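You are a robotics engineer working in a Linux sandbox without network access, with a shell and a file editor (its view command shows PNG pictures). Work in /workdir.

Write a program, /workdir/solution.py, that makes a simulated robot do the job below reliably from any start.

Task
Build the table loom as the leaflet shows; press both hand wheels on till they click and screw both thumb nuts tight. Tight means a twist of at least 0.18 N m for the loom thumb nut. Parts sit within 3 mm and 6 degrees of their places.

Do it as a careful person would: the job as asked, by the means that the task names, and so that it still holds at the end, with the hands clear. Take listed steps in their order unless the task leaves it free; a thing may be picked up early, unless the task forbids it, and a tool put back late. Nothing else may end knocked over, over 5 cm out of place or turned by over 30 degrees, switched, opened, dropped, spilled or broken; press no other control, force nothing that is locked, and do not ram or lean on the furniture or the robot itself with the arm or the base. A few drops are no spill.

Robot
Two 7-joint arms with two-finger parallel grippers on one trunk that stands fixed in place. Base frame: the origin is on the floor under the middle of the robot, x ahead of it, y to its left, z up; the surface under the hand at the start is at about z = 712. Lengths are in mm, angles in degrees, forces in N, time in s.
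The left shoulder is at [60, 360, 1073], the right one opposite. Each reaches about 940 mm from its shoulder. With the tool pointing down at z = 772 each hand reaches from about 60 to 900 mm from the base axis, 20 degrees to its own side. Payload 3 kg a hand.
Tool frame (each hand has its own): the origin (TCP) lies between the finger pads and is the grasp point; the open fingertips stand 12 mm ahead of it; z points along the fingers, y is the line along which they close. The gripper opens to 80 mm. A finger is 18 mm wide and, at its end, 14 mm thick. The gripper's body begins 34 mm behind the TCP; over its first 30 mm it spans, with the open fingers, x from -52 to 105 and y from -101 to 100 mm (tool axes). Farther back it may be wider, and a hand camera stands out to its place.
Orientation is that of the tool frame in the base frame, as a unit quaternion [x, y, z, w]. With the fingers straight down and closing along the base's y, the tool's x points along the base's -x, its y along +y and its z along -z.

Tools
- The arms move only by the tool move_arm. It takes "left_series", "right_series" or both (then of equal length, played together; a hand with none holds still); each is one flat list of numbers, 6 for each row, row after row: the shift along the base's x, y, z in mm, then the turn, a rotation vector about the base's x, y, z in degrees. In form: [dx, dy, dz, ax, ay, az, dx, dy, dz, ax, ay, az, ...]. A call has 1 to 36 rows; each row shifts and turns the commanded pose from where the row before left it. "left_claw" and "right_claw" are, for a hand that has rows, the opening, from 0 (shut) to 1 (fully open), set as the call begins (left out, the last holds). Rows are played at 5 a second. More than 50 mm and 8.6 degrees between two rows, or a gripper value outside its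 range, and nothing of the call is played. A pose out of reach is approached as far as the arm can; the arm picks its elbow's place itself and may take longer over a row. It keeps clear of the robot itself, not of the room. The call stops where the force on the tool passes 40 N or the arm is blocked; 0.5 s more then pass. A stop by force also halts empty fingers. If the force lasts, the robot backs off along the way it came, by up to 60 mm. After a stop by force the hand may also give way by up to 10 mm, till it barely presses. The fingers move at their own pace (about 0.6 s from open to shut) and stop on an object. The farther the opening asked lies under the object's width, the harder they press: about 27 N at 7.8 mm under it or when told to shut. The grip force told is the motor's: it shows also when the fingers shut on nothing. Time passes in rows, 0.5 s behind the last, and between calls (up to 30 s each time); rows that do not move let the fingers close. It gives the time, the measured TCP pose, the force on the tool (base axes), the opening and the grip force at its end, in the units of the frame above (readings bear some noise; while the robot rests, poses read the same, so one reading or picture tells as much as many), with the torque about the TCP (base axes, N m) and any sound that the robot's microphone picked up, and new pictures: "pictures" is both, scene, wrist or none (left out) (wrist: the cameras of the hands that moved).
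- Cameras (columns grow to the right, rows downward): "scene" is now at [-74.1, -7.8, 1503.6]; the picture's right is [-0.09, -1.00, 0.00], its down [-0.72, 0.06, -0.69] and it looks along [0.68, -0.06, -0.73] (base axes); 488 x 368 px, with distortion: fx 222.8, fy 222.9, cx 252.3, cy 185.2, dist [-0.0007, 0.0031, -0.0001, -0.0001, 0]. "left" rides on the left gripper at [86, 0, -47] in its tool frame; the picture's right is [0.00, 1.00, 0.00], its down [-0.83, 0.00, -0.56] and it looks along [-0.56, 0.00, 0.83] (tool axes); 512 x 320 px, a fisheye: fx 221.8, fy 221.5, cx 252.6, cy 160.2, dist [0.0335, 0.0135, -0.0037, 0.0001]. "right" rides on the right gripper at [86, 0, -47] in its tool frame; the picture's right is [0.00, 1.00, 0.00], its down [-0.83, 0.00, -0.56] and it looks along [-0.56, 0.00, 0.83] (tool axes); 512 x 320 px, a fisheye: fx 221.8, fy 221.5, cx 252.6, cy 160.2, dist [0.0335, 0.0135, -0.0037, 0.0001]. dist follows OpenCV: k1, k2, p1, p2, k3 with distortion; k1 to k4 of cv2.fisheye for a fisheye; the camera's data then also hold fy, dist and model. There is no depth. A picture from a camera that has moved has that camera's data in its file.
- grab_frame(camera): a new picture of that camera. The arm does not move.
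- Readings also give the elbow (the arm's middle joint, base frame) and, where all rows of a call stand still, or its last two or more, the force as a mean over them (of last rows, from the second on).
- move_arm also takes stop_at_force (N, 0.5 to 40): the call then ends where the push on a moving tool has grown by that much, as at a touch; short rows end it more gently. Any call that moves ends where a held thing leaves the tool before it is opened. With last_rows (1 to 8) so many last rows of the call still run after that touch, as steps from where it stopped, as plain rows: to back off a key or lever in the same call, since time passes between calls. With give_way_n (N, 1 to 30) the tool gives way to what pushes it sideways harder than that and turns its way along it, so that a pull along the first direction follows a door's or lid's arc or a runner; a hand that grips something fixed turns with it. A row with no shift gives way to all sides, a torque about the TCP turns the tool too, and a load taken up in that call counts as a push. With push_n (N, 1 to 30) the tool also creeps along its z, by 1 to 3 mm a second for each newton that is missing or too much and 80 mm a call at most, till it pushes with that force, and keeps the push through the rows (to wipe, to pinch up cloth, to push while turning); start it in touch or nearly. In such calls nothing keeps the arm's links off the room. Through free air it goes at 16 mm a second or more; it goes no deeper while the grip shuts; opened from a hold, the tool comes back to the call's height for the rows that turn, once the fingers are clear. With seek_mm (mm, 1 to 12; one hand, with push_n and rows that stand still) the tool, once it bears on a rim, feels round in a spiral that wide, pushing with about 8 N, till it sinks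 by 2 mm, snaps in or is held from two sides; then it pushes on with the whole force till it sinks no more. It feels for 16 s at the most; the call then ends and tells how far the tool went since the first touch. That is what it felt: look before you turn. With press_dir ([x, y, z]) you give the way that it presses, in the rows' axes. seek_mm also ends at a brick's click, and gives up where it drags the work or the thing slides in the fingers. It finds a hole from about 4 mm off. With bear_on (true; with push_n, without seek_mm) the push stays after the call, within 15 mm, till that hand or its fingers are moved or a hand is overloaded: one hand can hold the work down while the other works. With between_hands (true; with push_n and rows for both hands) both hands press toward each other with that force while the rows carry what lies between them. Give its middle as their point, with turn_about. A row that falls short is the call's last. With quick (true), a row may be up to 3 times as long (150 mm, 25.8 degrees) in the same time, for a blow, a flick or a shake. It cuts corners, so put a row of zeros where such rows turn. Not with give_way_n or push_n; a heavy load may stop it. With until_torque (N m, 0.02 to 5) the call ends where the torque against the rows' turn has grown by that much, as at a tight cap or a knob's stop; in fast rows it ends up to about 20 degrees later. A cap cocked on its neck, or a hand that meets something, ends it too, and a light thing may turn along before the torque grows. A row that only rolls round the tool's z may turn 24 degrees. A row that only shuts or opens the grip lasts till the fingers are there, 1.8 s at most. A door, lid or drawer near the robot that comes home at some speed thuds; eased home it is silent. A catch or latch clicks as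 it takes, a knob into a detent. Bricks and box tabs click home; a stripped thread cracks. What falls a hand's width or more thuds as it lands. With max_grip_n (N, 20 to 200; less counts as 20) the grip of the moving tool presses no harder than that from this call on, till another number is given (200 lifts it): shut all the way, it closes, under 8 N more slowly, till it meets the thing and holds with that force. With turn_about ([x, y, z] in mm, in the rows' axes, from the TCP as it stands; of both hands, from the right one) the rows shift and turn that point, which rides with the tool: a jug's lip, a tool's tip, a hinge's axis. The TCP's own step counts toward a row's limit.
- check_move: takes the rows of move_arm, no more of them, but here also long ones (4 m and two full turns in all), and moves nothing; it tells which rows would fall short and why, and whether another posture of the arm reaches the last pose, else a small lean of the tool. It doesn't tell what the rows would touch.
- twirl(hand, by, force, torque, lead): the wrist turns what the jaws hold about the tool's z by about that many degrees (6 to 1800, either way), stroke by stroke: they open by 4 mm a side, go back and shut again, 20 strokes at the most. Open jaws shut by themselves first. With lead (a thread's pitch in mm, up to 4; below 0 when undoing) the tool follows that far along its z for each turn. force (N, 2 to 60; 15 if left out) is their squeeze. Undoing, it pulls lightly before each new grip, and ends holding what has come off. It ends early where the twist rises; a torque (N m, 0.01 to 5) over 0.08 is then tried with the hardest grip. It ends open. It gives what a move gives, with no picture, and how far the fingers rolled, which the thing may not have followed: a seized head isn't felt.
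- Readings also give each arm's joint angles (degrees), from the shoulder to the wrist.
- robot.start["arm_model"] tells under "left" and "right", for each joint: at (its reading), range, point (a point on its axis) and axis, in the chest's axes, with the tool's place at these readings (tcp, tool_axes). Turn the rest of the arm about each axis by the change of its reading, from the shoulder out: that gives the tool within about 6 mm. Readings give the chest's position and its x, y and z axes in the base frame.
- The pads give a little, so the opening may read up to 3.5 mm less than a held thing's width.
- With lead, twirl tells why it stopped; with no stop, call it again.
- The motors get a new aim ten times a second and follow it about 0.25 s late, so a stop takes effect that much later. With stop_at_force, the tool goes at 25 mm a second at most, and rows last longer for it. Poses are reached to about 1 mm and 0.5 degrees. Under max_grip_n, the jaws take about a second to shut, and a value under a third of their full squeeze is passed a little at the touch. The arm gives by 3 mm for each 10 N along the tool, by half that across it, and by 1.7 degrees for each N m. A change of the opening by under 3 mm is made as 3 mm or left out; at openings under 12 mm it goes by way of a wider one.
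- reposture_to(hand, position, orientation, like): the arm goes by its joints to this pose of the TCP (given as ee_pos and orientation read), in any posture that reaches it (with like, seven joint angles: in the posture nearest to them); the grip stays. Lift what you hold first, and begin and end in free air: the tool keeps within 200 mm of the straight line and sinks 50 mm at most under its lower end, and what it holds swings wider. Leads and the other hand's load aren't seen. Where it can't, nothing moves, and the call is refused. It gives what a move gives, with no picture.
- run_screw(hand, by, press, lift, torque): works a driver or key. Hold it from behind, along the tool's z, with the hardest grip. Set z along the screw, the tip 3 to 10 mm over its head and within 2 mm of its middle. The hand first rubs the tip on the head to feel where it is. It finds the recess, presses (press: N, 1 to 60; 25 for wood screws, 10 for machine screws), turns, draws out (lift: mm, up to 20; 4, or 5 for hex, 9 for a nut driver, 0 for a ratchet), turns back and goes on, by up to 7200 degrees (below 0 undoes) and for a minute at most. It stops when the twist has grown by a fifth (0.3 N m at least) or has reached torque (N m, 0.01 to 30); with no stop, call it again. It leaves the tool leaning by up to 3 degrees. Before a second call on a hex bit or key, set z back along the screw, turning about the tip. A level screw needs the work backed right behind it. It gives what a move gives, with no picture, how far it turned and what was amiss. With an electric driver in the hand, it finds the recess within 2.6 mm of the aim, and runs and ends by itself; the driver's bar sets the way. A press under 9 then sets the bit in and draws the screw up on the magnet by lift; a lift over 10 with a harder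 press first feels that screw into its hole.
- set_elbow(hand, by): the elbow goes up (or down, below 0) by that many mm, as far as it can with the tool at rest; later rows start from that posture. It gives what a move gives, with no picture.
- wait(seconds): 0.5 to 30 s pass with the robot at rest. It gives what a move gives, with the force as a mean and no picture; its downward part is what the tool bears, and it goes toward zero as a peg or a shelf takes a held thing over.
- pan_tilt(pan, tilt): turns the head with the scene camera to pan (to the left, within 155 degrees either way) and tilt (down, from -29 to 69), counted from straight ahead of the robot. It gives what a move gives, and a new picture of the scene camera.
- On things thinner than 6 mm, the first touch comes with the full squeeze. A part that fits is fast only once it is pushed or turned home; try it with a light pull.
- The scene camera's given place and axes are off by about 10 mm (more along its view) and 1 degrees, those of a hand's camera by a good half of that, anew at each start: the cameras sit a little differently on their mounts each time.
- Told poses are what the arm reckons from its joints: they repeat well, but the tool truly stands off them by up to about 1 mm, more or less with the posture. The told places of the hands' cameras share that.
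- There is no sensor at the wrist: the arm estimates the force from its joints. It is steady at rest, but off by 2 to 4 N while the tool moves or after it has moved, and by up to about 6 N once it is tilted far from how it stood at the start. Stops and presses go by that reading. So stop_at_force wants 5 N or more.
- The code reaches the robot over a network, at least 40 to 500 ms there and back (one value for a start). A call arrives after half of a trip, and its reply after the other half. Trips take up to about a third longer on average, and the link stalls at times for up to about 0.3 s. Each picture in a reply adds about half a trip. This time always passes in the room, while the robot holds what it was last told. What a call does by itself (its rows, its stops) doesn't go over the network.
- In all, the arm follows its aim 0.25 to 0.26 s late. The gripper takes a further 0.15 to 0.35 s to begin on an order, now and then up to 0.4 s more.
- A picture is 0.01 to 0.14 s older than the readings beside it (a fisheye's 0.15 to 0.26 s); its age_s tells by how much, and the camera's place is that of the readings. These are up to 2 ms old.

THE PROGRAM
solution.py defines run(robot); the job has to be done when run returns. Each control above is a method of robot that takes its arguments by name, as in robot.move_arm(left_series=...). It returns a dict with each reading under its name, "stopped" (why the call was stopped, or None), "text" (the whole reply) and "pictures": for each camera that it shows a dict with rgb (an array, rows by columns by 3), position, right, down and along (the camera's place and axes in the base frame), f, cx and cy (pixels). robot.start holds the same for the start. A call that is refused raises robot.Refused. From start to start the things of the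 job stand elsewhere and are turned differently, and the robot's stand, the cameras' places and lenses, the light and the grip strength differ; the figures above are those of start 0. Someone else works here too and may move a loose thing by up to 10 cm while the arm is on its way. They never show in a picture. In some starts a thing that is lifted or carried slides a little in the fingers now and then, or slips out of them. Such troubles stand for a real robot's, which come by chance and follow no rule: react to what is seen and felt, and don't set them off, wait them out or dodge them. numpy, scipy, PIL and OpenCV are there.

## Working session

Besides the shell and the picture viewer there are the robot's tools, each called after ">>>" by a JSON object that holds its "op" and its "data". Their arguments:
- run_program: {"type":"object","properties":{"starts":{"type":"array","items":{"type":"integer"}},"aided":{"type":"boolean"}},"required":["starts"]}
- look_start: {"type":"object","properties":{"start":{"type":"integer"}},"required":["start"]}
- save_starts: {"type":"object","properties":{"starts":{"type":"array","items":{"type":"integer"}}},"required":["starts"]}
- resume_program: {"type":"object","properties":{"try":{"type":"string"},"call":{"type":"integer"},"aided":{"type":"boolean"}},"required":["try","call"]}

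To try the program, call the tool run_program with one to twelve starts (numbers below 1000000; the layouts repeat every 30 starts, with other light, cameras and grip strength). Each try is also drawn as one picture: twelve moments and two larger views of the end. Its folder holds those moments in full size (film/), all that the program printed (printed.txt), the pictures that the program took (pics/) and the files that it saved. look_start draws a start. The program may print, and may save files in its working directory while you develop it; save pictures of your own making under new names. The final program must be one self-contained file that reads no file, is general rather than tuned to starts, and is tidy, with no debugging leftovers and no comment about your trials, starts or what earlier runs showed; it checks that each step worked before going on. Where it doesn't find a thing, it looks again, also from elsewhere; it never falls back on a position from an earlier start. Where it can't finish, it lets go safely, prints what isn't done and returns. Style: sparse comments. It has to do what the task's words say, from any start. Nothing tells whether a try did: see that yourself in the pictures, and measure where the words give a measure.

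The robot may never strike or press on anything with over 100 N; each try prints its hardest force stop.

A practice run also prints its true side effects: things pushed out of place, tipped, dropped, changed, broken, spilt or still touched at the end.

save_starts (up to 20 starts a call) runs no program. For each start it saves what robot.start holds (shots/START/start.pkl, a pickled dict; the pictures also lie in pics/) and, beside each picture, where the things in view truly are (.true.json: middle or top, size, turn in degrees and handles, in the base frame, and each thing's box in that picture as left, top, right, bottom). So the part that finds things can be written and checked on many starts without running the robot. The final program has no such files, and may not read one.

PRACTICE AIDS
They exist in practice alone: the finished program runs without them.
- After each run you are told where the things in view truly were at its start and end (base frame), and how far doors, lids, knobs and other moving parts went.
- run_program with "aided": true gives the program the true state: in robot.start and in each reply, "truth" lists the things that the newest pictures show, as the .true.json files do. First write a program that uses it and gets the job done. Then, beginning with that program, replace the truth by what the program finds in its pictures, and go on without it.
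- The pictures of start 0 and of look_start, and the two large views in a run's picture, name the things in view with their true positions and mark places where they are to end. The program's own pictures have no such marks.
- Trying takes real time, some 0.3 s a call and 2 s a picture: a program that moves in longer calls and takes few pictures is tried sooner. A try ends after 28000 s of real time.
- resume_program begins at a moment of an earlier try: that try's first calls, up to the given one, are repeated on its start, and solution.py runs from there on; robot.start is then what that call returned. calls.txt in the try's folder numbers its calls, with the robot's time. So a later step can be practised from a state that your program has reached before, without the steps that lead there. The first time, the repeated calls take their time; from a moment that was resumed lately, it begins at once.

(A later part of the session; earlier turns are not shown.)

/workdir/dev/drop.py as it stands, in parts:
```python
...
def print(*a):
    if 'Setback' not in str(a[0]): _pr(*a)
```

>>> {"op": "run_program", "data": {"starts": [212,213,214,215,216,217,218,219,220,221,222,223]}}

```text
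start 212: the program ran to its end; ended at 1545 s after 733 calls; force stops 0; side effects: none; picture: runs/039_start212/film.png
truly, at the start (base frame, mm): loom side middle [665.0, 235.0, 784.0], turned 0.0 degrees; loom side middle [665.0, 175.0, 784.0], turned 0.0 degrees; loom beam middle [727.0, -285.0, 731.0], turned -90.0 degrees; loom rod middle [735.0, -405.0, 726.0], turned -90.0 degrees; blue heddle middle [740.0, 115.0, 757.0], turned -90.0 degrees; loom beam middle [727.0, -345.0, 731.0], turned -90.0 degrees; loom rod middle [735.0, -455.0, 726.0], turned -90.0 degrees; yellow heddle middle [740.0, 60.0, 757.0], turned -90.0 degrees; bearing key middle [645.0, 108.0, 731.0], turned -70.0 degrees; bearing key middle [833.0, 42.0, 725.0], turned 0.0 degrees; bearing key middle [516.0, 120.0, 731.0], turned -105.0 degrees; bearing key middle [652.0, 299.0, 725.0], turned 153.0 degrees; loom top bar middle [543.0, -80.0, 731.0], turned 0.0 degrees; loom shuttle middle [513.0, -243.0, 726.0], turned -13.0 degrees; loom hand wheel middle [580.0, -284.0, 738.0], turned -90.0 degrees; loom thumb nut middle [512.0, -343.0, 724.0], turned 123.0 degrees
truly, at the end (base frame, mm): loom side middle [777.0, -111.0, 788.0], turned 90.0 degrees; loom side middle [657.0, -110.0, 788.0], turned 90.0 degrees; loom beam middle [709.0, -11.0, 762.0], turned -90.0 degrees; loom rod middle [717.0, -49.0, 774.0], turned 90.0 degrees; blue heddle middle [718.0, -94.0, 791.0], turned -90.0 degrees; loom beam middle [709.0, -210.0, 762.0], turned -91.0 degrees; loom rod middle [718.0, -172.0, 774.0], turned -91.0 degrees; yellow heddle middle [718.0, -126.0, 791.0], turned -90.0 degrees; bearing key middle [777.0, -211.0, 783.0], turned 90.0 degrees;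 bearing key middle [657.0, -11.0, 783.0], turned -90.0 degrees; bearing key middle [656.0, -210.0, 783.0], turned -90.0 degrees; bearing key middle [777.0, -11.0, 783.0], turned -90.0 degrees; loom top bar middle [718.0, -111.0, 839.0], turned 90.0 degrees; loom shuttle middle [716.0, -110.0, 847.0], turned 90.0 degrees; loom hand wheel middle [636.0, -10.0, 762.0], turned -90.0 degrees; loom thumb nut middle [777.0, -111.0, 850.0], turned 174.0 degrees
The far nut bears about 0.45 N m after 6.00 turns.
The near nut bears about 0.46 N m after 6.00 turns.
The loom is built.

start 213: the program ran to its end; ended at 1599 s after 877 calls; force stops 0; side effects: none; picture: runs/039_start213/film.png
truly, at the start (base frame, mm): loom side middle [665.0, 235.0, 784.0], turned 0.0 degrees; loom side middle [665.0, 175.0, 784.0], turned 0.0 degrees; loom beam middle [728.0, -284.0, 731.0], turned -90.0 degrees; loom rod middle [735.0, -404.0, 726.0], turned -90.0 degrees; blue heddle middle [740.0, 115.0, 757.0], turned -90.0 degrees; loom beam middle [728.0, -344.0, 731.0], turned -90.0 degrees; loom rod middle [735.0, -454.0, 726.0], turned -90.0 degrees; yellow heddle middle [740.0, 60.0, 757.0], turned -90.0 degrees; bearing key middle [615.0, 80.0, 731.0], turned 178.0 degrees; bearing key middle [611.0, -155.0, 731.0], turned -127.0 degrees; bearing key middle [511.0, 208.0, 731.0], turned -76.0 degrees; bearing key middle [589.0, 40.0, 731.0], turned 167.0 degrees; loom top bar middle [543.0, -80.0, 731.0], turned 0.0 degrees; loom shuttle middle [827.0, -182.0, 724.0], turned 178.0 degrees; loom hand wheel middle [580.0, -284.0, 738.0], turned -90.0 degrees; loom thumb nut middle [621.0, -477.0, 724.0], turned 38.0 degrees
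truly, at the end (base frame, mm): loom side middle [777.0, -110.0, 788.0], turned 90.0 degrees; loom side middle [658.0, -109.0, 788.0], turned -90.0 degrees; loom beam middle [711.0, -9.0, 762.0], turned -91.0 degrees; loom rod middle [718.0, -47.0, 774.0], turned 89.0 degrees; blue heddle middle [718.0, -93.0, 791.0], turned -90.0 degrees; loom beam middle [711.0, -209.0, 762.0], turned -91.0 degrees; loom rod middle [718.0, -171.0, 774.0], turned -91.0 degrees; yellow heddle middle [718.0, -125.0, 791.0], turned -90.0 degrees; bearing key middle [777.0, -10.0, 783.0], turned -90.0 degrees; bearing key middle [777.0, -209.0, 783.0], turned 90.0 degrees; bearing key middle [658.0, -9.0, 783.0], turned -90.0 degrees; bearing key middle [658.0, -209.0, 783.0], turned -90.0 degrees; loom top bar middle [717.0, -110.0, 839.0], turned 89.0 degrees; loom shuttle middle [718.0, -109.0, 847.0], turned 90.0 degrees; loom hand wheel middle [637.0, -9.0, 762.0], turned -91.0 degrees; loom thumb nut middle [658.0, -109.0, 850.0], turned 150.0 degrees
Setback: lost the side.
Setback: the rod does not go in.
Setback: the rod does not go in.
Setback: the rod does not go in.
The far nut bears about 0.17 N m after 6.01 turns.
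Setback: lost the nut.
The near nut bears about 0.41 N m after 6.10 turns.
The loom is built.

start 214: the program ran to its end; ended at 1230 s after 678 calls; force stops 0; side effects: none; picture: runs/039_start214/film.png
truly, at the start (base frame, mm): loom side middle [665.0, 135.0, 784.0], turned 0.0 degrees; loom side middle [665.0, 75.0, 784.0], turned 0.0 degrees; loom beam middle [727.0, -385.0, 731.0], turned -90.0 degrees; loom rod middle [735.0, -505.0, 726.0], turned -90.0 degrees; blue heddle middle [740.0, 15.0, 757.0], turned -90.0 degrees; loom beam middle [727.0, -445.0, 731.0], turned -90.0 degrees; loom rod middle [735.0, -555.0, 726.0], turned -90.0 degrees; yellow heddle middle [740.0, -40.0, 757.0], turned -90.0 degrees; bearing key middle [585.0, -76.0, 731.0], turned 11.0 degrees; bearing key middle [496.0, 48.0, 725.0], turned 82.0 degrees; bearing key middle [513.0, -62.0, 731.0], turned -116.0 degrees; bearing key middle [828.0, -134.0, 725.0], turned -92.0 degrees; loom top bar middle [543.0, -180.0, 731.0], turned 0.0 degrees; loom shuttle middle [546.0, -548.0, 726.0], turned 56.0 degrees; loom hand wheel middle [580.0, -384.0, 738.0], turned -90.0 degrees; loom thumb nut middle [834.0, -571.0, 718.0], turned 144.0 degrees
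truly, at the end (base frame, mm): loom side middle [776.0, -210.0, 789.0], turned -90.0 degrees; loom side middle [657.0, -210.0, 788.0], turned -90.0 degrees; loom beam middle [710.0, -110.0, 762.0], turned -90.0 degrees; loom rod middle [717.0, -148.0, 774.0], turned -90.0 degrees; blue heddle middle [717.0, -195.0, 791.0], turned 90.0 degrees; loom beam middle [710.0, -310.0, 762.0], turned -90.0 degrees; loom rod middle [717.0, -272.0, 774.0], turned -90.0 degrees; yellow heddle middle [717.0, -227.0, 791.0], turned -90.0 degrees; bearing key middle [657.0, -111.0, 783.0], turned -90.0 degrees; bearing key middle [657.0, -311.0, 783.0], turned 90.0 degrees; bearing key middle [776.0, -310.0, 783.0], turned -90.0 degrees; bearing key middle [776.0, -110.0, 783.0], turned -90.0 degrees; loom top bar middle [717.0, -211.0, 839.0], turned -90.0 degrees; loom shuttle middle [717.0, -211.0, 847.0], turned 90.0 degrees; loom hand wheel middle [636.0, -111.0, 762.0], turned -90.0 degrees; loom thumb nut middle [657.0, -210.0, 850.0], turned -152.0 degrees
The far nut bears about 0.32 N m after 5.97 turns.
The near nut bears about 0.43 N m after 6.04 turns.
The loom is built.

start 215: the program ran to its end; ended at 923 s after 423 calls; force stops 0; side effects: none; picture: runs/039_start215/film.png
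truly, at the start (base frame, mm): loom side middle [665.0, 235.0, 784.0], turned 0.0 degrees; loom side middle [665.0, 175.0, 784.0], turned 0.0 degrees; loom beam middle [727.0, -284.0, 731.0], turned -90.0 degrees; loom rod middle [735.0, -404.0, 726.0], turned -90.0 degrees; blue heddle middle [740.0, 115.0, 757.0], turned -90.0 degrees; loom beam middle [727.0, -344.0, 731.0], turned -90.0 degrees; loom rod middle [735.0, -454.0, 726.0], turned -90.0 degrees; yellow heddle middle [740.0, 60.0, 757.0], turned -90.0 degrees; bearing key middle [596.0, 284.0, 725.0], turned 0.0 degrees; bearing key middle [501.0, 41.0, 725.0], turned -78.0 degrees; bearing key middle [689.0, 146.0, 731.0], turned -178.0 degrees; bearing key middle [835.0, 35.0, 725.0], turned 106.0 degrees; loom top bar middle [543.0, -80.0, 731.0], turned 0.0 degrees; loom shuttle middle [508.0, -210.0, 726.0], turned 40.0 degrees; loom hand wheel middle [580.0, -284.0, 738.0], turned -90.0 degrees; loom thumb nut middle [605.0, -430.0, 724.0], turned -90.0 degrees
truly, at the end (base frame, mm): loom side middle [775.0, -110.0, 788.0], turned 90.0 degrees; loom side middle [655.0, -110.0, 788.0], turned 90.0 degrees; loom beam middle [708.0, -10.0, 762.0], turned -90.0 degrees; loom rod middle [735.0, -404.0, 726.0], turned -90.0 degrees; blue heddle middle [659.0, 115.0, 757.0], turned -90.0 degrees; loom beam middle [707.0, -210.0, 762.0], turned -90.0 degrees; loom rod middle [735.0, -454.0, 726.0], turned -90.0 degrees; yellow heddle middle [658.0, 58.0, 757.0], turned -87.0 degrees; bearing key middle [655.0, -10.0, 783.0], turned -90.0 degrees; bearing key middle [655.0, -211.0, 783.0], turned -90.0 degrees; bearing key middle [689.0, 146.0, 731.0], turned -178.0 degrees; bearing key middle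 [776.0, -211.0, 783.0], turned -90.0 degrees; loom top bar middle [543.0, -80.0, 731.0], turned 0.0 degrees; loom shuttle middle [508.0, -210.0, 726.0], turned 40.0 degrees; loom hand wheel middle [580.0, -284.0, 738.0], turned -90.0 degrees; loom thumb nut middle [605.0, -430.0, 724.0], turned -90.0 degrees
Setback: the key is not as last seen.
Setback: the key is not as last seen.
Setback: the key is not as last seen.
Setback: the key is not as last seen.
Setback: the key is not as last seen.
Setback: the key is not as last seen.
Setback: the key is not as last seen.
Setback: the key is not as last seen.
Setback: the key is not as last seen.
Setback: the key is not as last seen.
Setback: the key is not as last seen.
Setback: the key is not as last seen.
Setback: the key is not as last seen.
Setback: the key is not as last seen.
Setback: the key is not as last seen.
Setback: the key is not as last seen.
Setback: the key is not as last seen.
Setback: the key is not as last seen.
Setback: the key is not as last seen.
Setback: the key is not as last seen.
Setback: the key is not as last seen.
Setback: the key is not as last seen.
Not done: far left key, left wheel, right wheel, left rod, right rod, blue heddle, yellow heddle, bar, far nut, near nut, shuttle.

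start 216: the program ran to its end; ended at 2225 s after 1246 calls; force stops 0; side effects: none; picture: runs/039_start216/film.png
truly, at the start (base frame, mm): loom side middle [665.0, 235.0, 784.0], turned 0.0 degrees; loom side middle [665.0, 175.0, 784.0], turned 0.0 degrees; loom beam middle [727.0, -284.0, 731.0], turned -90.0 degrees; loom rod middle [735.0, -404.0, 726.0], turned -90.0 degrees; blue heddle middle [740.0, 115.0, 757.0], turned -90.0 degrees; loom beam middle [727.0, -344.0, 731.0], turned -90.0 degrees; loom rod middle [735.0, -454.0, 726.0], turned -90.0 degrees; yellow heddle middle [740.0, 60.0, 757.0], turned -90.0 degrees; bearing key middle [630.0, 73.0, 731.0], turned 119.0 degrees; bearing key middle [514.0, 35.0, 731.0], turned -171.0 degrees; bearing key middle [585.0, 42.0, 731.0], turned -102.0 degrees; bearing key middle [595.0, -207.0, 731.0], turned 51.0 degrees; loom top bar middle [543.0, -80.0, 731.0], turned 0.0 degrees; loom shuttle middle [613.0, -286.0, 726.0], turned 179.0 degrees; loom hand wheel middle [580.0, -284.0, 738.0], turned -90.0 degrees; loom thumb nut middle [699.0, -498.0, 719.0], turned 1.0 degrees
truly, at the end (base frame, mm): loom side middle [786.0, -111.0, 788.0], turned 88.0 degrees; loom side middle [666.0, -107.0, 788.0], turned -92.0 degrees; loom beam middle [722.0, -9.0, 762.0], turned -92.0 degrees; loom rod middle [728.0, -47.0, 774.0], turned -92.0 degrees; blue heddle middle [727.0, -93.0, 791.0], turned -92.0 degrees; loom beam middle [715.0, -208.0, 762.0], turned -92.0 degrees; loom rod middle [723.0, -170.0, 774.0], turned -92.0 degrees; yellow heddle middle [726.0, -125.0, 791.0], turned -92.0 degrees; bearing key middle [776.0, -211.0, 783.0], turned 88.0 degrees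; bearing key middle [670.0, -7.0, 783.0], turned 88.0 degrees; bearing key middle [662.0, -206.0, 783.0], turned -92.0 degrees; bearing key middle [790.0, -12.0, 783.0], turned -92.0 degrees; loom top bar middle [726.0, -109.0, 839.0], turned -92.0 degrees; loom shuttle middle [727.0, -108.0, 847.0], turned 90.0 degrees; loom hand wheel middle [648.0, -6.0, 762.0], turned -92.0 degrees; loom thumb nut middle [666.0, -107.0, 850.0], turned 66.0 degrees
The far nut bears about 0.39 N m after 5.97 turns.
The near nut bears about 0.32 N m after 6.01 turns.
Setback: the key does not sit right.
Setback: the key does not sit right.
Setback: the key does not go in.
Setback: lost the key.
Setback: lost the key.
Setback: no way to take the key.
Setback: lost the key.
Setback: a key can't be found.
Setback: a key can't be found.
Setback: a key can't be found.
Setback: a key can't be found.
Setback: a key can't be found.
Setback: a key can't be found.
Setback: a key can't be found.
Setback: a key can't be found.
Setback: a key can't be found.
Setback: a key can't be found.
Setback: a key can't be found.
Setback: a key can't be found.
Setback: a key can't be found.
Not done: far right key.

start 217: the program ran to its end; ended at 1235 s after 718 calls; force stops 0; side effects: none; picture: runs/039_start217/film.png
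truly, at the start (base frame, mm): loom side middle [665.0, 235.0, 784.0], turned 0.0 degrees; loom side middle [665.0, 175.0, 784.0], turned 0.0 degrees; loom beam middle [727.0, -285.0, 731.0], turned -90.0 degrees; loom rod middle [735.0, -405.0, 726.0], turned -90.0 degrees; blue heddle middle [740.0, 115.0, 757.0], turned -90.0 degrees; loom beam middle [727.0, -345.0, 731.0], turned -90.0 degrees; loom rod middle [735.0, -455.0, 726.0], turned -90.0 degrees; yellow heddle middle [740.0, 60.0, 757.0], turned -90.0 degrees; bearing key middle [539.0, 81.0, 731.0], turned 37.0 degrees; bearing key middle [852.0, -131.0, 721.0], turned -84.0 degrees; bearing key middle [603.0, -41.0, 731.0], turned -47.0 degrees; bearing key middle [605.0, -140.0, 731.0], turned -24.0 degrees; loom top bar middle [543.0, -80.0, 731.0], turned 0.0 degrees; loom shuttle middle [562.0, -404.0, 726.0], turned -89.0 degrees; loom hand wheel middle [580.0, -284.0, 738.0], turned -90.0 degrees; loom thumb nut middle [499.0, -473.0, 719.0], turned -21.0 degrees
truly, at the end (base frame, mm): loom side middle [776.0, -109.0, 788.0], turned 90.0 degrees; loom side middle [656.0, -108.0, 788.0], turned -91.0 degrees; loom beam middle [709.0, -9.0, 762.0], turned -91.0 degrees; loom rod middle [716.0, -47.0, 774.0], turned -91.0 degrees; blue heddle middle [717.0, -93.0, 791.0], turned -91.0 degrees; loom beam middle [707.0, -209.0, 762.0], turned -91.0 degrees; loom rod middle [715.0, -170.0, 774.0], turned -91.0 degrees; yellow heddle middle [717.0, -125.0, 791.0], turned -91.0 degrees; bearing key middle [655.0, -208.0, 783.0], turned 89.0 degrees; bearing key middle [775.0, -209.0, 783.0], turned -91.0 degrees; bearing key middle [657.0, -8.0, 783.0], turned -90.0 degrees; bearing key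 middle [777.0, -10.0, 783.0], turned -91.0 degrees; loom top bar middle [716.0, -110.0, 839.0], turned -91.0 degrees; loom shuttle middle [717.0, -109.0, 847.0], turned -90.0 degrees; loom hand wheel middle [635.0, -8.0, 762.0], turned -91.0 degrees; loom thumb nut middle [656.0, -108.0, 850.0], turned -29.0 degrees
The far nut bears about 0.37 N m after 6.01 turns.
The near nut bears about 0.39 N m after 5.97 turns.
The loom is built.

start 218: the program ran to its end; ended at 1434 s after 771 calls; force stops 0; side effects: none; picture: runs/039_start218/film.png
truly, at the start (base frame, mm): loom side middle [665.0, 235.0, 784.0], turned 0.0 degrees; loom side middle [665.0, 175.0, 784.0], turned 0.0 degrees; loom beam middle [727.0, -285.0, 731.0], turned -90.0 degrees; loom rod middle [735.0, -405.0, 726.0], turned -90.0 degrees; blue heddle middle [740.0, 115.0, 757.0], turned -90.0 degrees; loom beam middle [727.0, -345.0, 731.0], turned -90.0 degrees; loom rod middle [735.0, -455.0, 726.0], turned -90.0 degrees; yellow heddle middle [740.0, 60.0, 757.0], turned -90.0 degrees; bearing key middle [587.0, 42.0, 731.0], turned 132.0 degrees; bearing key middle [612.0, -102.0, 731.0], turned 70.0 degrees; bearing key middle [600.0, -51.0, 731.0], turned -144.0 degrees; bearing key middle [611.0, 300.0, 725.0], turned 168.0 degrees; loom top bar middle [543.0, -80.0, 731.0], turned 0.0 degrees; loom shuttle middle [519.0, -234.0, 726.0], turned 142.0 degrees; loom hand wheel middle [580.0, -284.0, 738.0], turned -90.0 degrees; loom thumb nut middle [639.0, -446.0, 724.0], turned 15.0 degrees
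truly, at the end (base frame, mm): loom side middle [777.0, -109.0, 788.0], turned 89.0 degrees; loom side middle [657.0, -108.0, 788.0], turned 90.0 degrees; loom beam middle [711.0, -8.0, 762.0], turned -91.0 degrees; loom rod middle [717.0, -47.0, 774.0], turned -90.0 degrees; blue heddle middle [717.0, -93.0, 791.0], turned -90.0 degrees; loom beam middle [709.0, -208.0, 762.0], turned -90.0 degrees; loom rod middle [716.0, -171.0, 774.0], turned -90.0 degrees; yellow heddle middle [717.0, -125.0, 791.0], turned -90.0 degrees; bearing key middle [656.0, -208.0, 783.0], turned -91.0 degrees; bearing key middle [778.0, -9.0, 783.0], turned -91.0 degrees; bearing key middle [776.0, -209.0, 783.0], turned -91.0 degrees; bearing key middle [658.0, -8.0, 783.0], turned -91.0 degrees; loom top bar middle [716.0, -109.0, 839.0], turned -90.0 degrees; loom shuttle middle [717.0, -109.0, 847.0], turned 90.0 degrees; loom hand wheel middle [637.0, -8.0, 762.0], turned -91.0 degrees; loom thumb nut middle [777.0, -109.0, 850.0], turned 100.0 degrees
Setback: lost the rod.
Setback: no way to take the rod.
Setback: no way to take the rod.
Setback: no way to take the rod.
Setback: no way to take the rod.
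Setback: no way to take the rod.
Setback: no way to take the rod.
Setback: lost the rod.
Setback: the yellow heddle does not go in.
The far nut bears about 0.33 N m after 6.01 turns.
The near nut bears about 0.20 N m after 5.94 turns.
The loom is built.

start 219: the program ran to its end; ended at 1331 s after 724 calls; force stops 0; side effects: none; picture: runs/039_start219/film.png
truly, at the start (base frame, mm): loom side middle [665.0, 235.0, 784.0], turned 0.0 degrees; loom side middle [665.0, 175.0, 784.0], turned 0.0 degrees; loom beam middle [727.0, -284.0, 731.0], turned -90.0 degrees; loom rod middle [735.0, -404.0, 726.0], turned -90.0 degrees; blue heddle middle [740.0, 115.0, 757.0], turned -90.0 degrees; loom beam middle [727.0, -344.0, 731.0], turned -90.0 degrees; loom rod middle [735.0, -454.0, 726.0], turned -90.0 degrees; yellow heddle middle [740.0, 60.0, 757.0], turned -90.0 degrees; bearing key middle [513.0, 88.0, 731.0], turned 118.0 degrees; bearing key middle [511.0, 20.0, 731.0], turned 162.0 degrees; bearing key middle [851.0, -17.0, 721.0], turned 116.0 degrees; bearing key middle [655.0, 304.0, 721.0], turned -170.0 degrees; loom top bar middle [543.0, -80.0, 731.0], turned 0.0 degrees; loom shuttle middle [548.0, -213.0, 726.0], turned -121.0 degrees; loom hand wheel middle [580.0, -284.0, 738.0], turned -90.0 degrees; loom thumb nut middle [626.0, -448.0, 724.0], turned 89.0 degrees
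truly, at the end (base frame, mm): loom side middle [775.0, -110.0, 788.0], turned 90.0 degrees; loom side middle [656.0, -110.0, 788.0], turned -90.0 degrees; loom beam middle [709.0, -11.0, 762.0], turned -90.0 degrees; loom rod middle [716.0, -49.0, 774.0], turned 90.0 degrees; blue heddle middle [717.0, -95.0, 791.0], turned -90.0 degrees; loom beam middle [708.0, -210.0, 762.0], turned -90.0 degrees; loom rod middle [717.0, -172.0, 774.0], turned -90.0 degrees; yellow heddle middle [717.0, -126.0, 791.0], turned 90.0 degrees; bearing key middle [656.0, -210.0, 783.0], turned -90.0 degrees; bearing key middle [775.0, -210.0, 783.0], turned 90.0 degrees; bearing key middle [775.0, -10.0, 783.0], turned 90.0 degrees; bearing key middle [657.0, -10.0, 783.0], turned 90.0 degrees; loom top bar middle [716.0, -111.0, 839.0], turned -90.0 degrees; loom shuttle middle [715.0, -111.0, 847.0], turned -90.0 degrees; loom hand wheel middle [635.0, -11.0, 762.0], turned -90.0 degrees; loom thumb nut middle [656.0, -110.0, 850.0], turned 103.0 degrees
The far nut bears about 0.21 N m after 6.03 turns.
The near nut bears about 0.25 N m after 6.00 turns.
The loom is built.

start 220: the program ran to its end; ended at 1716 s after 891 calls; force stops 0; side effects: none; picture: runs/039_start220/film.png
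truly, at the start (base frame, mm): loom side middle [665.0, 235.0, 784.0], turned 0.0 degrees; loom side middle [665.0, 175.0, 784.0], turned 0.0 degrees; loom beam middle [727.0, -285.0, 731.0], turned -90.0 degrees; loom rod middle [735.0, -405.0, 726.0], turned -90.0 degrees; blue heddle middle [740.0, 115.0, 757.0], turned -90.0 degrees; loom beam middle [727.0, -345.0, 731.0], turned -90.0 degrees; loom rod middle [735.0, -455.0, 726.0], turned -90.0 degrees; yellow heddle middle [740.0, 60.0, 757.0], turned -90.0 degrees; bearing key middle [610.0, -33.0, 731.0], turned -52.0 degrees; bearing key middle [566.0, 62.0, 731.0], turned 93.0 degrees; bearing key middle [520.0, 146.0, 731.0], turned 6.0 degrees; bearing key middle [597.0, -151.0, 731.0], turned -71.0 degrees; loom top bar middle [543.0, -80.0, 731.0], turned 0.0 degrees; loom shuttle middle [514.0, -203.0, 726.0], turned 97.0 degrees; loom hand wheel middle [580.0, -284.0, 738.0], turned -90.0 degrees; loom thumb nut middle [614.0, -394.0, 724.0], turned 19.0 degrees
truly, at the end (base frame, mm): loom side middle [776.0, -111.0, 789.0], turned 90.0 degrees; loom side middle [658.0, -109.0, 789.0], turned -90.0 degrees; loom beam middle [710.0, -10.0, 762.0], turned -91.0 degrees; loom rod middle [718.0, -48.0, 774.0], turned -90.0 degrees; blue heddle middle [717.0, -94.0, 792.0], turned -91.0 degrees; loom beam middle [709.0, -209.0, 762.0], turned -91.0 degrees; loom rod middle [717.0, -172.0, 774.0], turned -91.0 degrees; yellow heddle middle [717.0, -126.0, 792.0], turned -91.0 degrees; bearing key middle [776.0, -210.0, 783.0], turned -90.0 degrees; bearing key middle [658.0, -10.0, 783.0], turned 89.0 degrees; bearing key middle [657.0, -209.0, 783.0], turned 90.0 degrees; bearing key middle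 [776.0, -11.0, 783.0], turned 89.0 degrees; loom top bar middle [717.0, -110.0, 839.0], turned -90.0 degrees; loom shuttle middle [718.0, -110.0, 847.0], turned 90.0 degrees; loom hand wheel middle [637.0, -10.0, 762.0], turned 89.0 degrees; loom thumb nut middle [776.0, -111.0, 850.0], turned -41.0 degrees
Setback: the side does not go in.
Setback: lost the side.
Setback: lost the key.
The far nut bears about 0.18 N m after 6.00 turns.
The near nut bears about 0.22 N m after 6.03 turns.
Setback: the key does not sit right.
Setback: lost the key.
The loom is built.

start 221: the program ran to its end; ended at 1271 s after 460 calls; force stops 0; side effects: none; picture: runs/039_start221/film.png
truly, at the start (base frame, mm): loom side middle [665.0, 235.0, 784.0], turned 0.0 degrees; loom side middle [665.0, 175.0, 784.0], turned 0.0 degrees; loom beam middle [727.0, -285.0, 731.0], turned -90.0 degrees; loom rod middle [735.0, -405.0, 726.0], turned -90.0 degrees; blue heddle middle [740.0, 115.0, 757.0], turned -90.0 degrees; loom beam middle [727.0, -345.0, 731.0], turned -90.0 degrees; loom rod middle [735.0, -455.0, 726.0], turned -90.0 degrees; yellow heddle middle [740.0, 60.0, 757.0], turned -90.0 degrees; bearing key middle [834.0, -22.0, 725.0], turned 1.0 degrees; bearing key middle [576.0, 114.0, 727.0], turned 109.0 degrees; bearing key middle [637.0, 133.0, 731.0], turned -139.0 degrees; bearing key middle [603.0, 20.0, 731.0], turned 105.0 degrees; loom top bar middle [543.0, -80.0, 731.0], turned 0.0 degrees; loom shuttle middle [534.0, -224.0, 726.0], turned -174.0 degrees; loom hand wheel middle [580.0, -284.0, 738.0], turned -90.0 degrees; loom thumb nut middle [515.0, -326.0, 724.0], turned 148.0 degrees
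truly, at the end (base frame, mm): loom side middle [775.0, -110.0, 788.0], turned 90.0 degrees; loom side middle [656.0, -110.0, 788.0], turned 90.0 degrees; loom beam middle [708.0, -10.0, 762.0], turned -90.0 degrees; loom rod middle [735.0, -405.0, 726.0], turned -90.0 degrees; blue heddle middle [657.0, 115.0, 757.0], turned -90.0 degrees; loom beam middle [708.0, -210.0, 762.0], turned -90.0 degrees; loom rod middle [735.0, -455.0, 726.0], turned -90.0 degrees; yellow heddle middle [658.0, 58.0, 757.0], turned -87.0 degrees; bearing key middle [867.0, 36.0, 725.0], turned 156.0 degrees; bearing key middle [775.0, -211.0, 783.0], turned -90.0 degrees; bearing key middle [656.0, -11.0, 783.0], turned -90.0 degrees; bearing key middle [656.0, -211.0, 783.0], turned 90.0 degrees; loom top bar middle [543.0, -80.0, 731.0], turned 0.0 degrees; loom shuttle middle [534.0, -224.0, 726.0], turned -174.0 degrees; loom hand wheel middle [580.0, -284.0, 738.0], turned -90.0 degrees; loom thumb nut middle [515.0, -326.0, 724.0], turned 148.0 degrees
Setback: lost the key.
Setback: no way to take the key.
Setback: no way to take the key.
Setback: lost the key.
Setback: no way to take the key.
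Setback: no way to take the key.
Setback: no way to take the key.
Setback: no way to take the key.
Setback: no way to take the key.
Setback: no way to take the key.
Setback: no way to take the key.
Setback: no way to take the key.
Setback: no way to take the key.
Setback: no way to take the key.
Setback: no way to take the key.
Setback: no way to take the key.
Setback: no way to take the key.
Setback: no way to take the key.
Setback: no way to take the key.
Setback: no way to take the key.
Setback: no way to take the key.
Setback: no way to take the key.
Setback: no way to take the key.
Setback: no way to take the key.
Not done: far left key, left wheel, right wheel, left rod, right rod, blue heddle, yellow heddle, bar, far nut, near nut, shuttle.

start 222: the program ran to its end; ended at 1249 s after 679 calls; force stops 0; side effects: none; picture: runs/039_start222/film.png
truly, at the start (base frame, mm): loom side middle [665.0, 235.0, 784.0], turned 0.0 degrees; loom side middle [665.0, 175.0, 784.0], turned 0.0 degrees; loom beam middle [727.0, -285.0, 731.0], turned -90.0 degrees; loom rod middle [735.0, -405.0, 726.0], turned -90.0 degrees; blue heddle middle [740.0, 115.0, 757.0], turned -90.0 degrees; loom beam middle [727.0, -345.0, 731.0], turned -90.0 degrees; loom rod middle [735.0, -455.0, 726.0], turned -90.0 degrees; yellow heddle middle [740.0, 60.0, 757.0], turned -90.0 degrees; bearing key middle [607.0, 281.0, 725.0], turned 8.0 degrees; bearing key middle [515.0, 141.0, 731.0], turned -144.0 degrees; bearing key middle [604.0, -16.0, 731.0], turned -106.0 degrees; bearing key middle [599.0, 27.0, 731.0], turned 119.0 degrees; loom top bar middle [543.0, -80.0, 731.0], turned 0.0 degrees; loom shuttle middle [519.0, -347.0, 726.0],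 turned -16.0 degrees; loom hand wheel middle [580.0, -284.0, 738.0], turned -90.0 degrees; loom thumb nut middle [580.0, -228.0, 724.0], turned 131.0 degrees
truly, at the end (base frame, mm): loom side middle [776.0, -109.0, 788.0], turned 90.0 degrees; loom side middle [656.0, -110.0, 788.0], turned 90.0 degrees; loom beam middle [709.0, -9.0, 762.0], turned -90.0 degrees; loom rod middle [715.0, -47.0, 774.0], turned 90.0 degrees; blue heddle middle [715.0, -94.0, 791.0], turned -90.0 degrees; loom beam middle [708.0, -209.0, 762.0], turned -90.0 degrees; loom rod middle [715.0, -171.0, 774.0], turned -90.0 degrees; yellow heddle middle [715.0, -125.0, 791.0], turned -90.0 degrees; bearing key middle [656.0, -9.0, 783.0], turned -90.0 degrees; bearing key middle [655.0, -209.0, 783.0], turned -90.0 degrees; bearing key middle [776.0, -9.0, 783.0], turned 90.0 degrees; bearing key middle [776.0, -209.0, 783.0], turned -90.0 degrees; loom top bar middle [716.0, -110.0, 839.0], turned -89.0 degrees; loom shuttle middle [717.0, -110.0, 847.0], turned -90.0 degrees; loom hand wheel middle [635.0, -9.0, 762.0], turned -90.0 degrees; loom thumb nut middle [776.0, -109.0, 850.0], turned 41.0 degrees
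Setback: the right hand did not get through: out of reach.
The far nut bears about 0.25 N m after 6.00 turns.
The near nut bears about 0.38 N m after 5.97 turns.
The loom is built.

start 223: the program ran to its end; ended at 1266 s after 638 calls; force stops 0; side effects: none; picture: runs/039_start223/film.png
truly, at the start (base frame, mm): loom side middle [665.0, 135.0, 784.0], turned 0.0 degrees; loom side middle [665.0, 75.0, 784.0], turned 0.0 degrees; loom beam middle [727.0, -384.0, 731.0], turned -90.0 degrees; loom rod middle [735.0, -504.0, 726.0], turned -90.0 degrees; blue heddle middle [740.0, 15.0, 757.0], turned -90.0 degrees; loom beam middle [727.0, -444.0, 731.0], turned -90.0 degrees; loom rod middle [735.0, -554.0, 726.0], turned -90.0 degrees; yellow heddle middle [740.0, -40.0, 757.0], turned -90.0 degrees; bearing key middle [609.0, -96.0, 731.0], turned 15.0 degrees; bearing key middle [501.0, 28.0, 725.0], turned 38.0 degrees; bearing key middle [568.0, 46.0, 731.0], turned -176.0 degrees; bearing key middle [579.0, -11.0, 731.0], turned 38.0 degrees; loom top bar middle [543.0, -180.0, 731.0], turned 0.0 degrees; loom shuttle middle [527.0, -321.0, 726.0], turned -164.0 degrees; loom hand wheel middle [580.0, -384.0, 738.0], turned -90.0 degrees; loom thumb nut middle [619.0, -493.0, 724.0], turned 88.0 degrees
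truly, at the end (base frame, mm): loom side middle [777.0, -209.0, 788.0], turned -90.0 degrees; loom side middle [657.0, -209.0, 788.0], turned -90.0 degrees; loom beam middle [710.0, -109.0, 762.0], turned -90.0 degrees; loom rod middle [717.0, -147.0, 774.0], turned 90.0 degrees; blue heddle middle [717.0, -193.0, 791.0], turned -90.0 degrees; loom beam middle [710.0, -308.0, 762.0], turned -90.0 degrees; loom rod middle [717.0, -270.0, 774.0], turned -90.0 degrees; yellow heddle middle [717.0, -224.0, 791.0], turned -90.0 degrees; bearing key middle [777.0, -109.0, 783.0], turned 90.0 degrees; bearing key middle [776.0, -309.0, 783.0], turned 90.0 degrees; bearing key middle [657.0, -308.0, 783.0], turned 90.0 degrees; bearing key middle [658.0, -109.0, 783.0], turned -90.0 degrees; loom top bar middle [716.0, -209.0, 839.0], turned 90.0 degrees; loom shuttle middle [718.0, -209.0, 847.0], turned 90.0 degrees; loom hand wheel middle [637.0, -109.0, 762.0], turned -90.0 degrees; loom thumb nut middle [777.0, -209.0, 850.0], turned 107.0 degrees
The far nut bears about 0.29 N m after 6.01 turns.
The near nut bears about 0.53 N m after 5.97 turns.
The loom is built.
```

```bash
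cd /workdir && cat dev/ld.py && ls runs/039_start215 && sed -n 150,200p dev/log.py && tail -5 runs/039_start215/calls.txt | cut -c1-250; ls runs/039_start215/pics | tail -8
```

```text
import os,glob,pickle,time,sys; os.chdir('/workdir')
for f in sorted(glob.glob('src/*.py'))+['dev/am.py']: exec(compile(open(f).read(),f,'exec'))
np.set_printoptions(precision=2,suppress=True,linewidth=170)
def save(n,im): cv2.imwrite(n,np.ascontiguousarray(im[...,::-1]))
def tile(ims,cols):
    w=max(i.shape[1] for i in ims);h=max(i.shape[0] for i in ims); r=(len(ims)+cols-1)//cols
    o=np.zeros((h*r,w*cols,3),np.uint8)
    for k,i in enumerate(ims): o[(k//cols)*h:(k//cols)*h+i.shape[0],(k%cols)*w:(k%cols)*w+i.shape[1]]=i
    return o
def spose(s):
    st=s['state']; n=s['cam']; T=shift(st[n+'_ee_pos']); T[:3,:3]=Rotation.from_quat(st[n+'_orientation']).as_matrix(); return T
def mkview(s,offset=np.eye(4),cast=np.zeros(3)): return View(s,offset,cast,fingers(spose(s),s['state'][s['cam']+'_width']))
def draw(v,things,others=(),sc=2,gamma=.75,most=4000):
    im=cv2.resize((255*(v.image/255.)**gamma).astype(np.uint8),None,fx=sc,fy=sc,interpolation=cv2.INTER_CUBIC)
    if things:
        e=Edges(v,things,others,most)
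        for u,r in zip((e.pixel+.5)*sc,e.rim):
            if sc>2: cv2.circle(im,(int(u[0]),int(u[1])),1,(0,255,0) if r else (255,0,255),-1)
            else: im[int(u[1]),int(u[0])]=(0,255,0) if r else (255,0,255)
    return im
def crop(v,things,others=(),sc=4,r=45,c=None):
    im=draw(v,things,others,sc); u=(v.project(things[0].middle if c is None else c)+.5)*sc
    return cv2.getRectSubPix(im,(2*r*sc,2*r*sc),(round(float(u[0]))-.5,round(float(u[1]))-.5))[::-1,::-1]
I=np.eye(4)
def kitthings(K): return [t.at(K@t.pose) for t in [Thing('mat',I,MAT),Thing('base',I,BASE)]+[Thing('holder',I,h) for h in HOLDERS]+[Thing(k,T) for k,T in NESTS]]
def survey14(n):
    d=f'runs/014_start{n}'; cal=pickle.load(open('dev/cal14.pkl','rb')); S=pickle.load(open(d+'/shots.pkl','rb')); V=[]
    for h in('left','right'):
        v=[mkview(s,cal[d,h][0]) for s in S if s['cam']==h]; c=colour_cast(v)
        for x in v: x.cast=c
        V+=v
    tr=list({(t['name'],tuple(t['centre'])):t for s in S[1:] for t in s['truth']}.values())
    return V,stepped(cal[d,'left'][1],step(cal[d,'left'][1],cal[d,'right'][1])/2),tr
N14=(0,1,2,3,4,5,9,13,15,18,20,25)
class FakeRobot:
    def __init__(s,n): s.start=pickle.load(open(f'shots/{n}/start.pkl','rb'))
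def mkarms(n=0):
    L=Link(FakeRobot(n)); return [Arm(L,'left'),Arm(L,'right')]
def desc(m,th,sc):
    if not m: return 'NONE'
    A=th.pose@m.reach; B=sc.kit@m.goal@m.hold; c=m.arm.chain
    return '%s c%.1f w%d o%d pick(l%d y%d m%d) put(l%d y%d m%d) hold%s %s'%(m.arm.name[0],m.cost,m.width,m.opening,leaning(A),c.split(A)[1],c.solve([A])[1][0],leaning(B),c.split(B)[1],c.solve([B])[1][0],m.hold[:3,3].round(),m.seat or ('stage',m.goal[:3,3].round().tolist(),round(angle(m.goal[:3,2],Z))))
import json
class Run:
    def __init__(s,d):
        s.d='runs/'+d; s.S={x['n']:x for x in pickle.load(open(s.d+'/snaps.pkl','rb'))[0]}; s.start=int(d.split('start')[1])
        P=sorted(glob.glob(s.d+'/pics/*.png'),key=lambda f:int(os.path.basename(f).split('_')[0])); P=[p for p in P if 'scene' not in p and not os.path.basename(p).startswith('000')]
        s.P=dict(zip(sorted(s.S),P[len(P)-len(s.S):]))
    def view(s,n):
        x=s.S[n]; p=json.load(open(s.P[n][:-3]+'json')); p['rgb']=cv2.imread(s.P[n])[...,::-1]
        o,c,l,h,T,w=x['state']['arms'][x['arm']=='right']; v=View(p,o,c,fingers(T,w)); v.n=n; v.tool=T; v.width=w; v.arm=x['arm']; return v
    def scene(s,n):
        S=s.S[n]['state']; sc=Scene(S['kit'],mkarms(s.start%30)); sc.parts=[]
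        for k,p,su,h in S['parts']: t=Thing(k,p); t.sure=su; t.handled=h; sc.parts.append(t)
        sc.room=[Thing(k,p,Shape(pc,500 if k=='table' else 50)) for k,p,pc in S['room']]
        for x,(i,d,p) in zip(sc.seats,S['seats']): x.part=None if i is None else sc.parts[i]; x.done=d; x.pose=p
        for a,(o,c,l,h,T,w) in zip(sc.arms,S['arms']):
            a.offset=o; a.cast=c; a.load=None if l is None else sc.parts[l]; a.hold=h; a.aim=T
            if a.load: a.load.pose=T@inv(h)
        sc.arm=sc.arms[s.S[n]['arm']=='right']; return sc
def truekit(n): return shift(715,-110-{4:100,13:100,21:100,23:50}.get(n%30,0),732)
def survey20(d):
    R=Run(d); N=sorted(R.S); n1=N[16]; S=R.S[n1]['state']; V=[]
    for n in N[:16]:
        x=R.S[n]; p=json.load(open(R.P[n][:-3]+'json')); p['rgb']=cv2.imread(R.P[n])[...,::-1]
        k=x['arm']=='right'; o,c=S['arms'][k][:2]; T,w=x['state']['arms'][k][4:]; v=View(p,o,c,fingers(T,w)); v.n=n; V.append(v)
    return V,S['kit'],R
calls.txt
film
film.png
pics
printed.txt
solution.py
    if RESUME: robot.start.setdefault('arm_model',AM)
    _init(self,robot); D.B=self
    if RESUME:
        import base64
        D.n,S=pickle.loads(base64.b64decode(RESUME)); restore(self,S); self.survey=lambda:None
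Builder.__init__=init
_run=run
def run(robot):
    try: _run(robot)
    except KeyboardInterrupt: pass
    except Exception: log(traceback.format_exc()); print(traceback.format_exc()[-600:])
    finally:
        log('END cpu %.0f'%time.process_time()); pickle.dump((D.snaps,D.states),open('snaps.pkl','wb'))
419 911.6 s move_arm
420 917.9 s move_arm
421 919.4 s move_arm
422 919.6 s grab_frame
423 923.3 s move_arm
461_left.json
461_left.png
463_left.json
463_left.png
466_left.json
466_left.png
470_left.json
470_left.png
```

View /workdir/runs/039_start215/film.png

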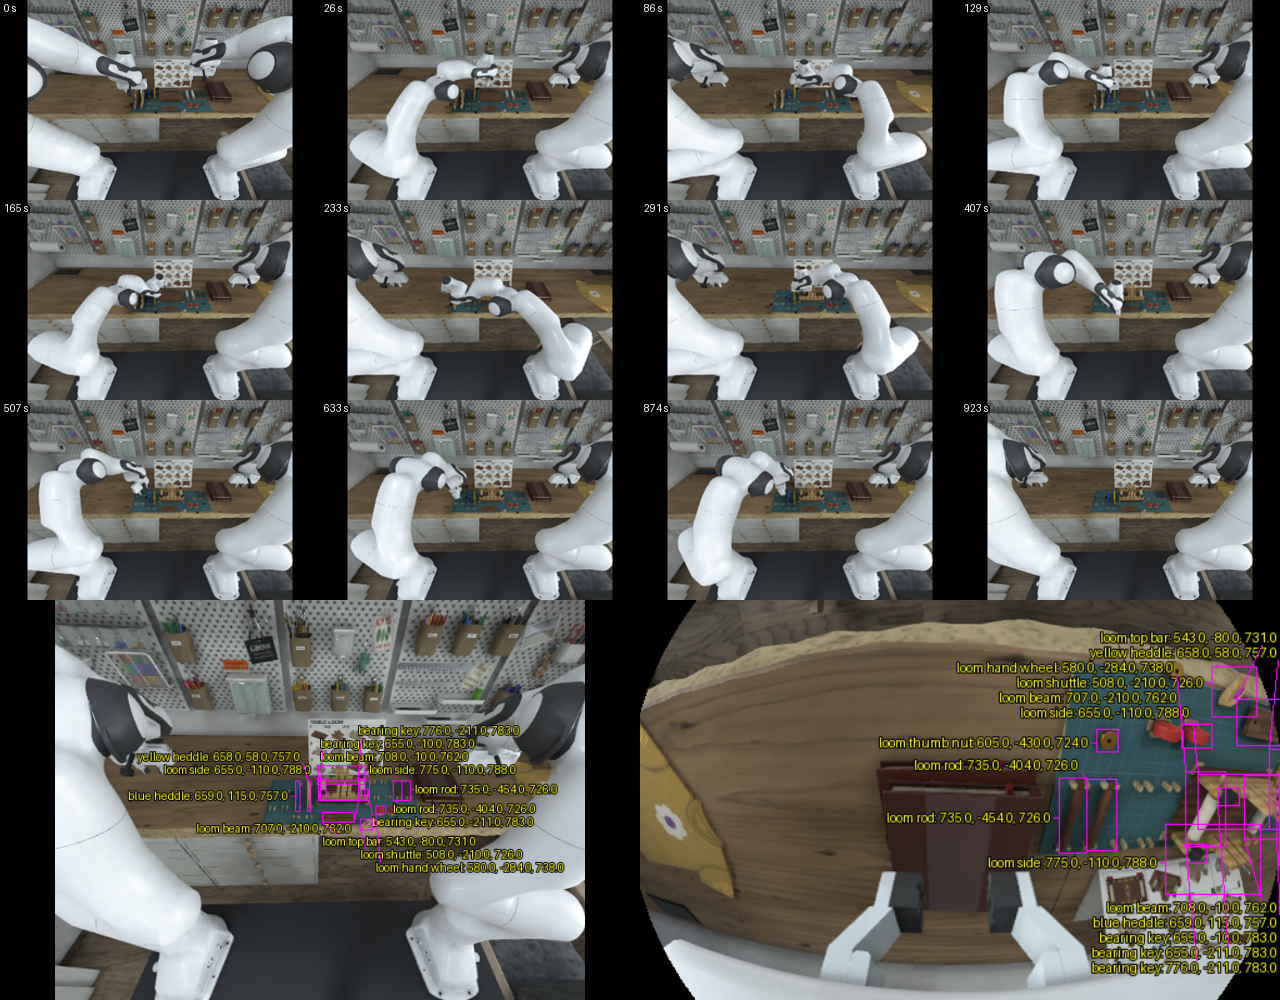

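```bash
cd /workdir && N=14 ./S 038_start5; grep -n "not as last seen" runs/038_start5/log.txt | head -3; cat dev/t33.py; python3 - <<'E'
import cv2,glob,numpy as np
P=sorted(glob.glob('runs/039_start215/pics/*_left.png'))[-6:]
im=[cv2.imread(p) for p in P]; print(P)
cv2.imwrite('tmp/a.png',np.vstack([np.hstack(im[:3]),np.hstack(im[3:])]))
E
```

```text
== 038_start5  783 1406.9 END cpu 171
167 !! TROUBLE the key is not as last seen
176 !! TROUBLE the key is not as last seen
249 !! TROUBLE the key is not as last seen
258 !! TROUBLE the key is not as last seen
268 !! TROUBLE the key is not as last seen
277 !! TROUBLE the key is not as last seen
287 !! TROUBLE the key is not as last seen
296 !! TROUBLE the key is not as last seen
296 !! SKIP far left key
387 straighten
428 !! DROP rod [7.5 -142.8 103.3]
428 !! TROUBLE lost the rod
428 search rod rod[6.4 -143.5 94.9]
432 straighten
163: 167  319.7   !! TROUBLE the key is not as last seen
177: 176  341.2   !! TROUBLE the key is not as last seen
262: 249  467.5   !! TROUBLE the key is not as last seen
exec(open('/workdir/dev/ld.py').read())
ims=[]
for x in sys.argv[1:]:
    d,ns=x.split(':'); R=Run(d)
    for n in map(int,ns.split(',')):
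        im=np.ascontiguousarray(draw(R.view(n),[],sc=1)[::-1,::-1]); cv2.putText(im,d[-3:]+':'+str(n),(5,20),0,.6,(255,255,0),2); ims.append(im)
        print(n,[(t['name'].split()[-1],(np.array(t['centre'])-truekit(R.start)[:3,3]).astype(int).tolist(),t['tilt']) for t in R.S[n]['truth'] if os.environ.get('K','key') in t['name']])
save('tmp/a.png',tile(ims,3))
['runs/039_start215/pics/454_left.png', 'runs/039_start215/pics/457_left.png', 'runs/039_start215/pics/461_left.png', 'runs/039_start215/pics/463_left.png', 'runs/039_start215/pics/466_left.png', 'runs/039_start215/pics/470_left.png']
```

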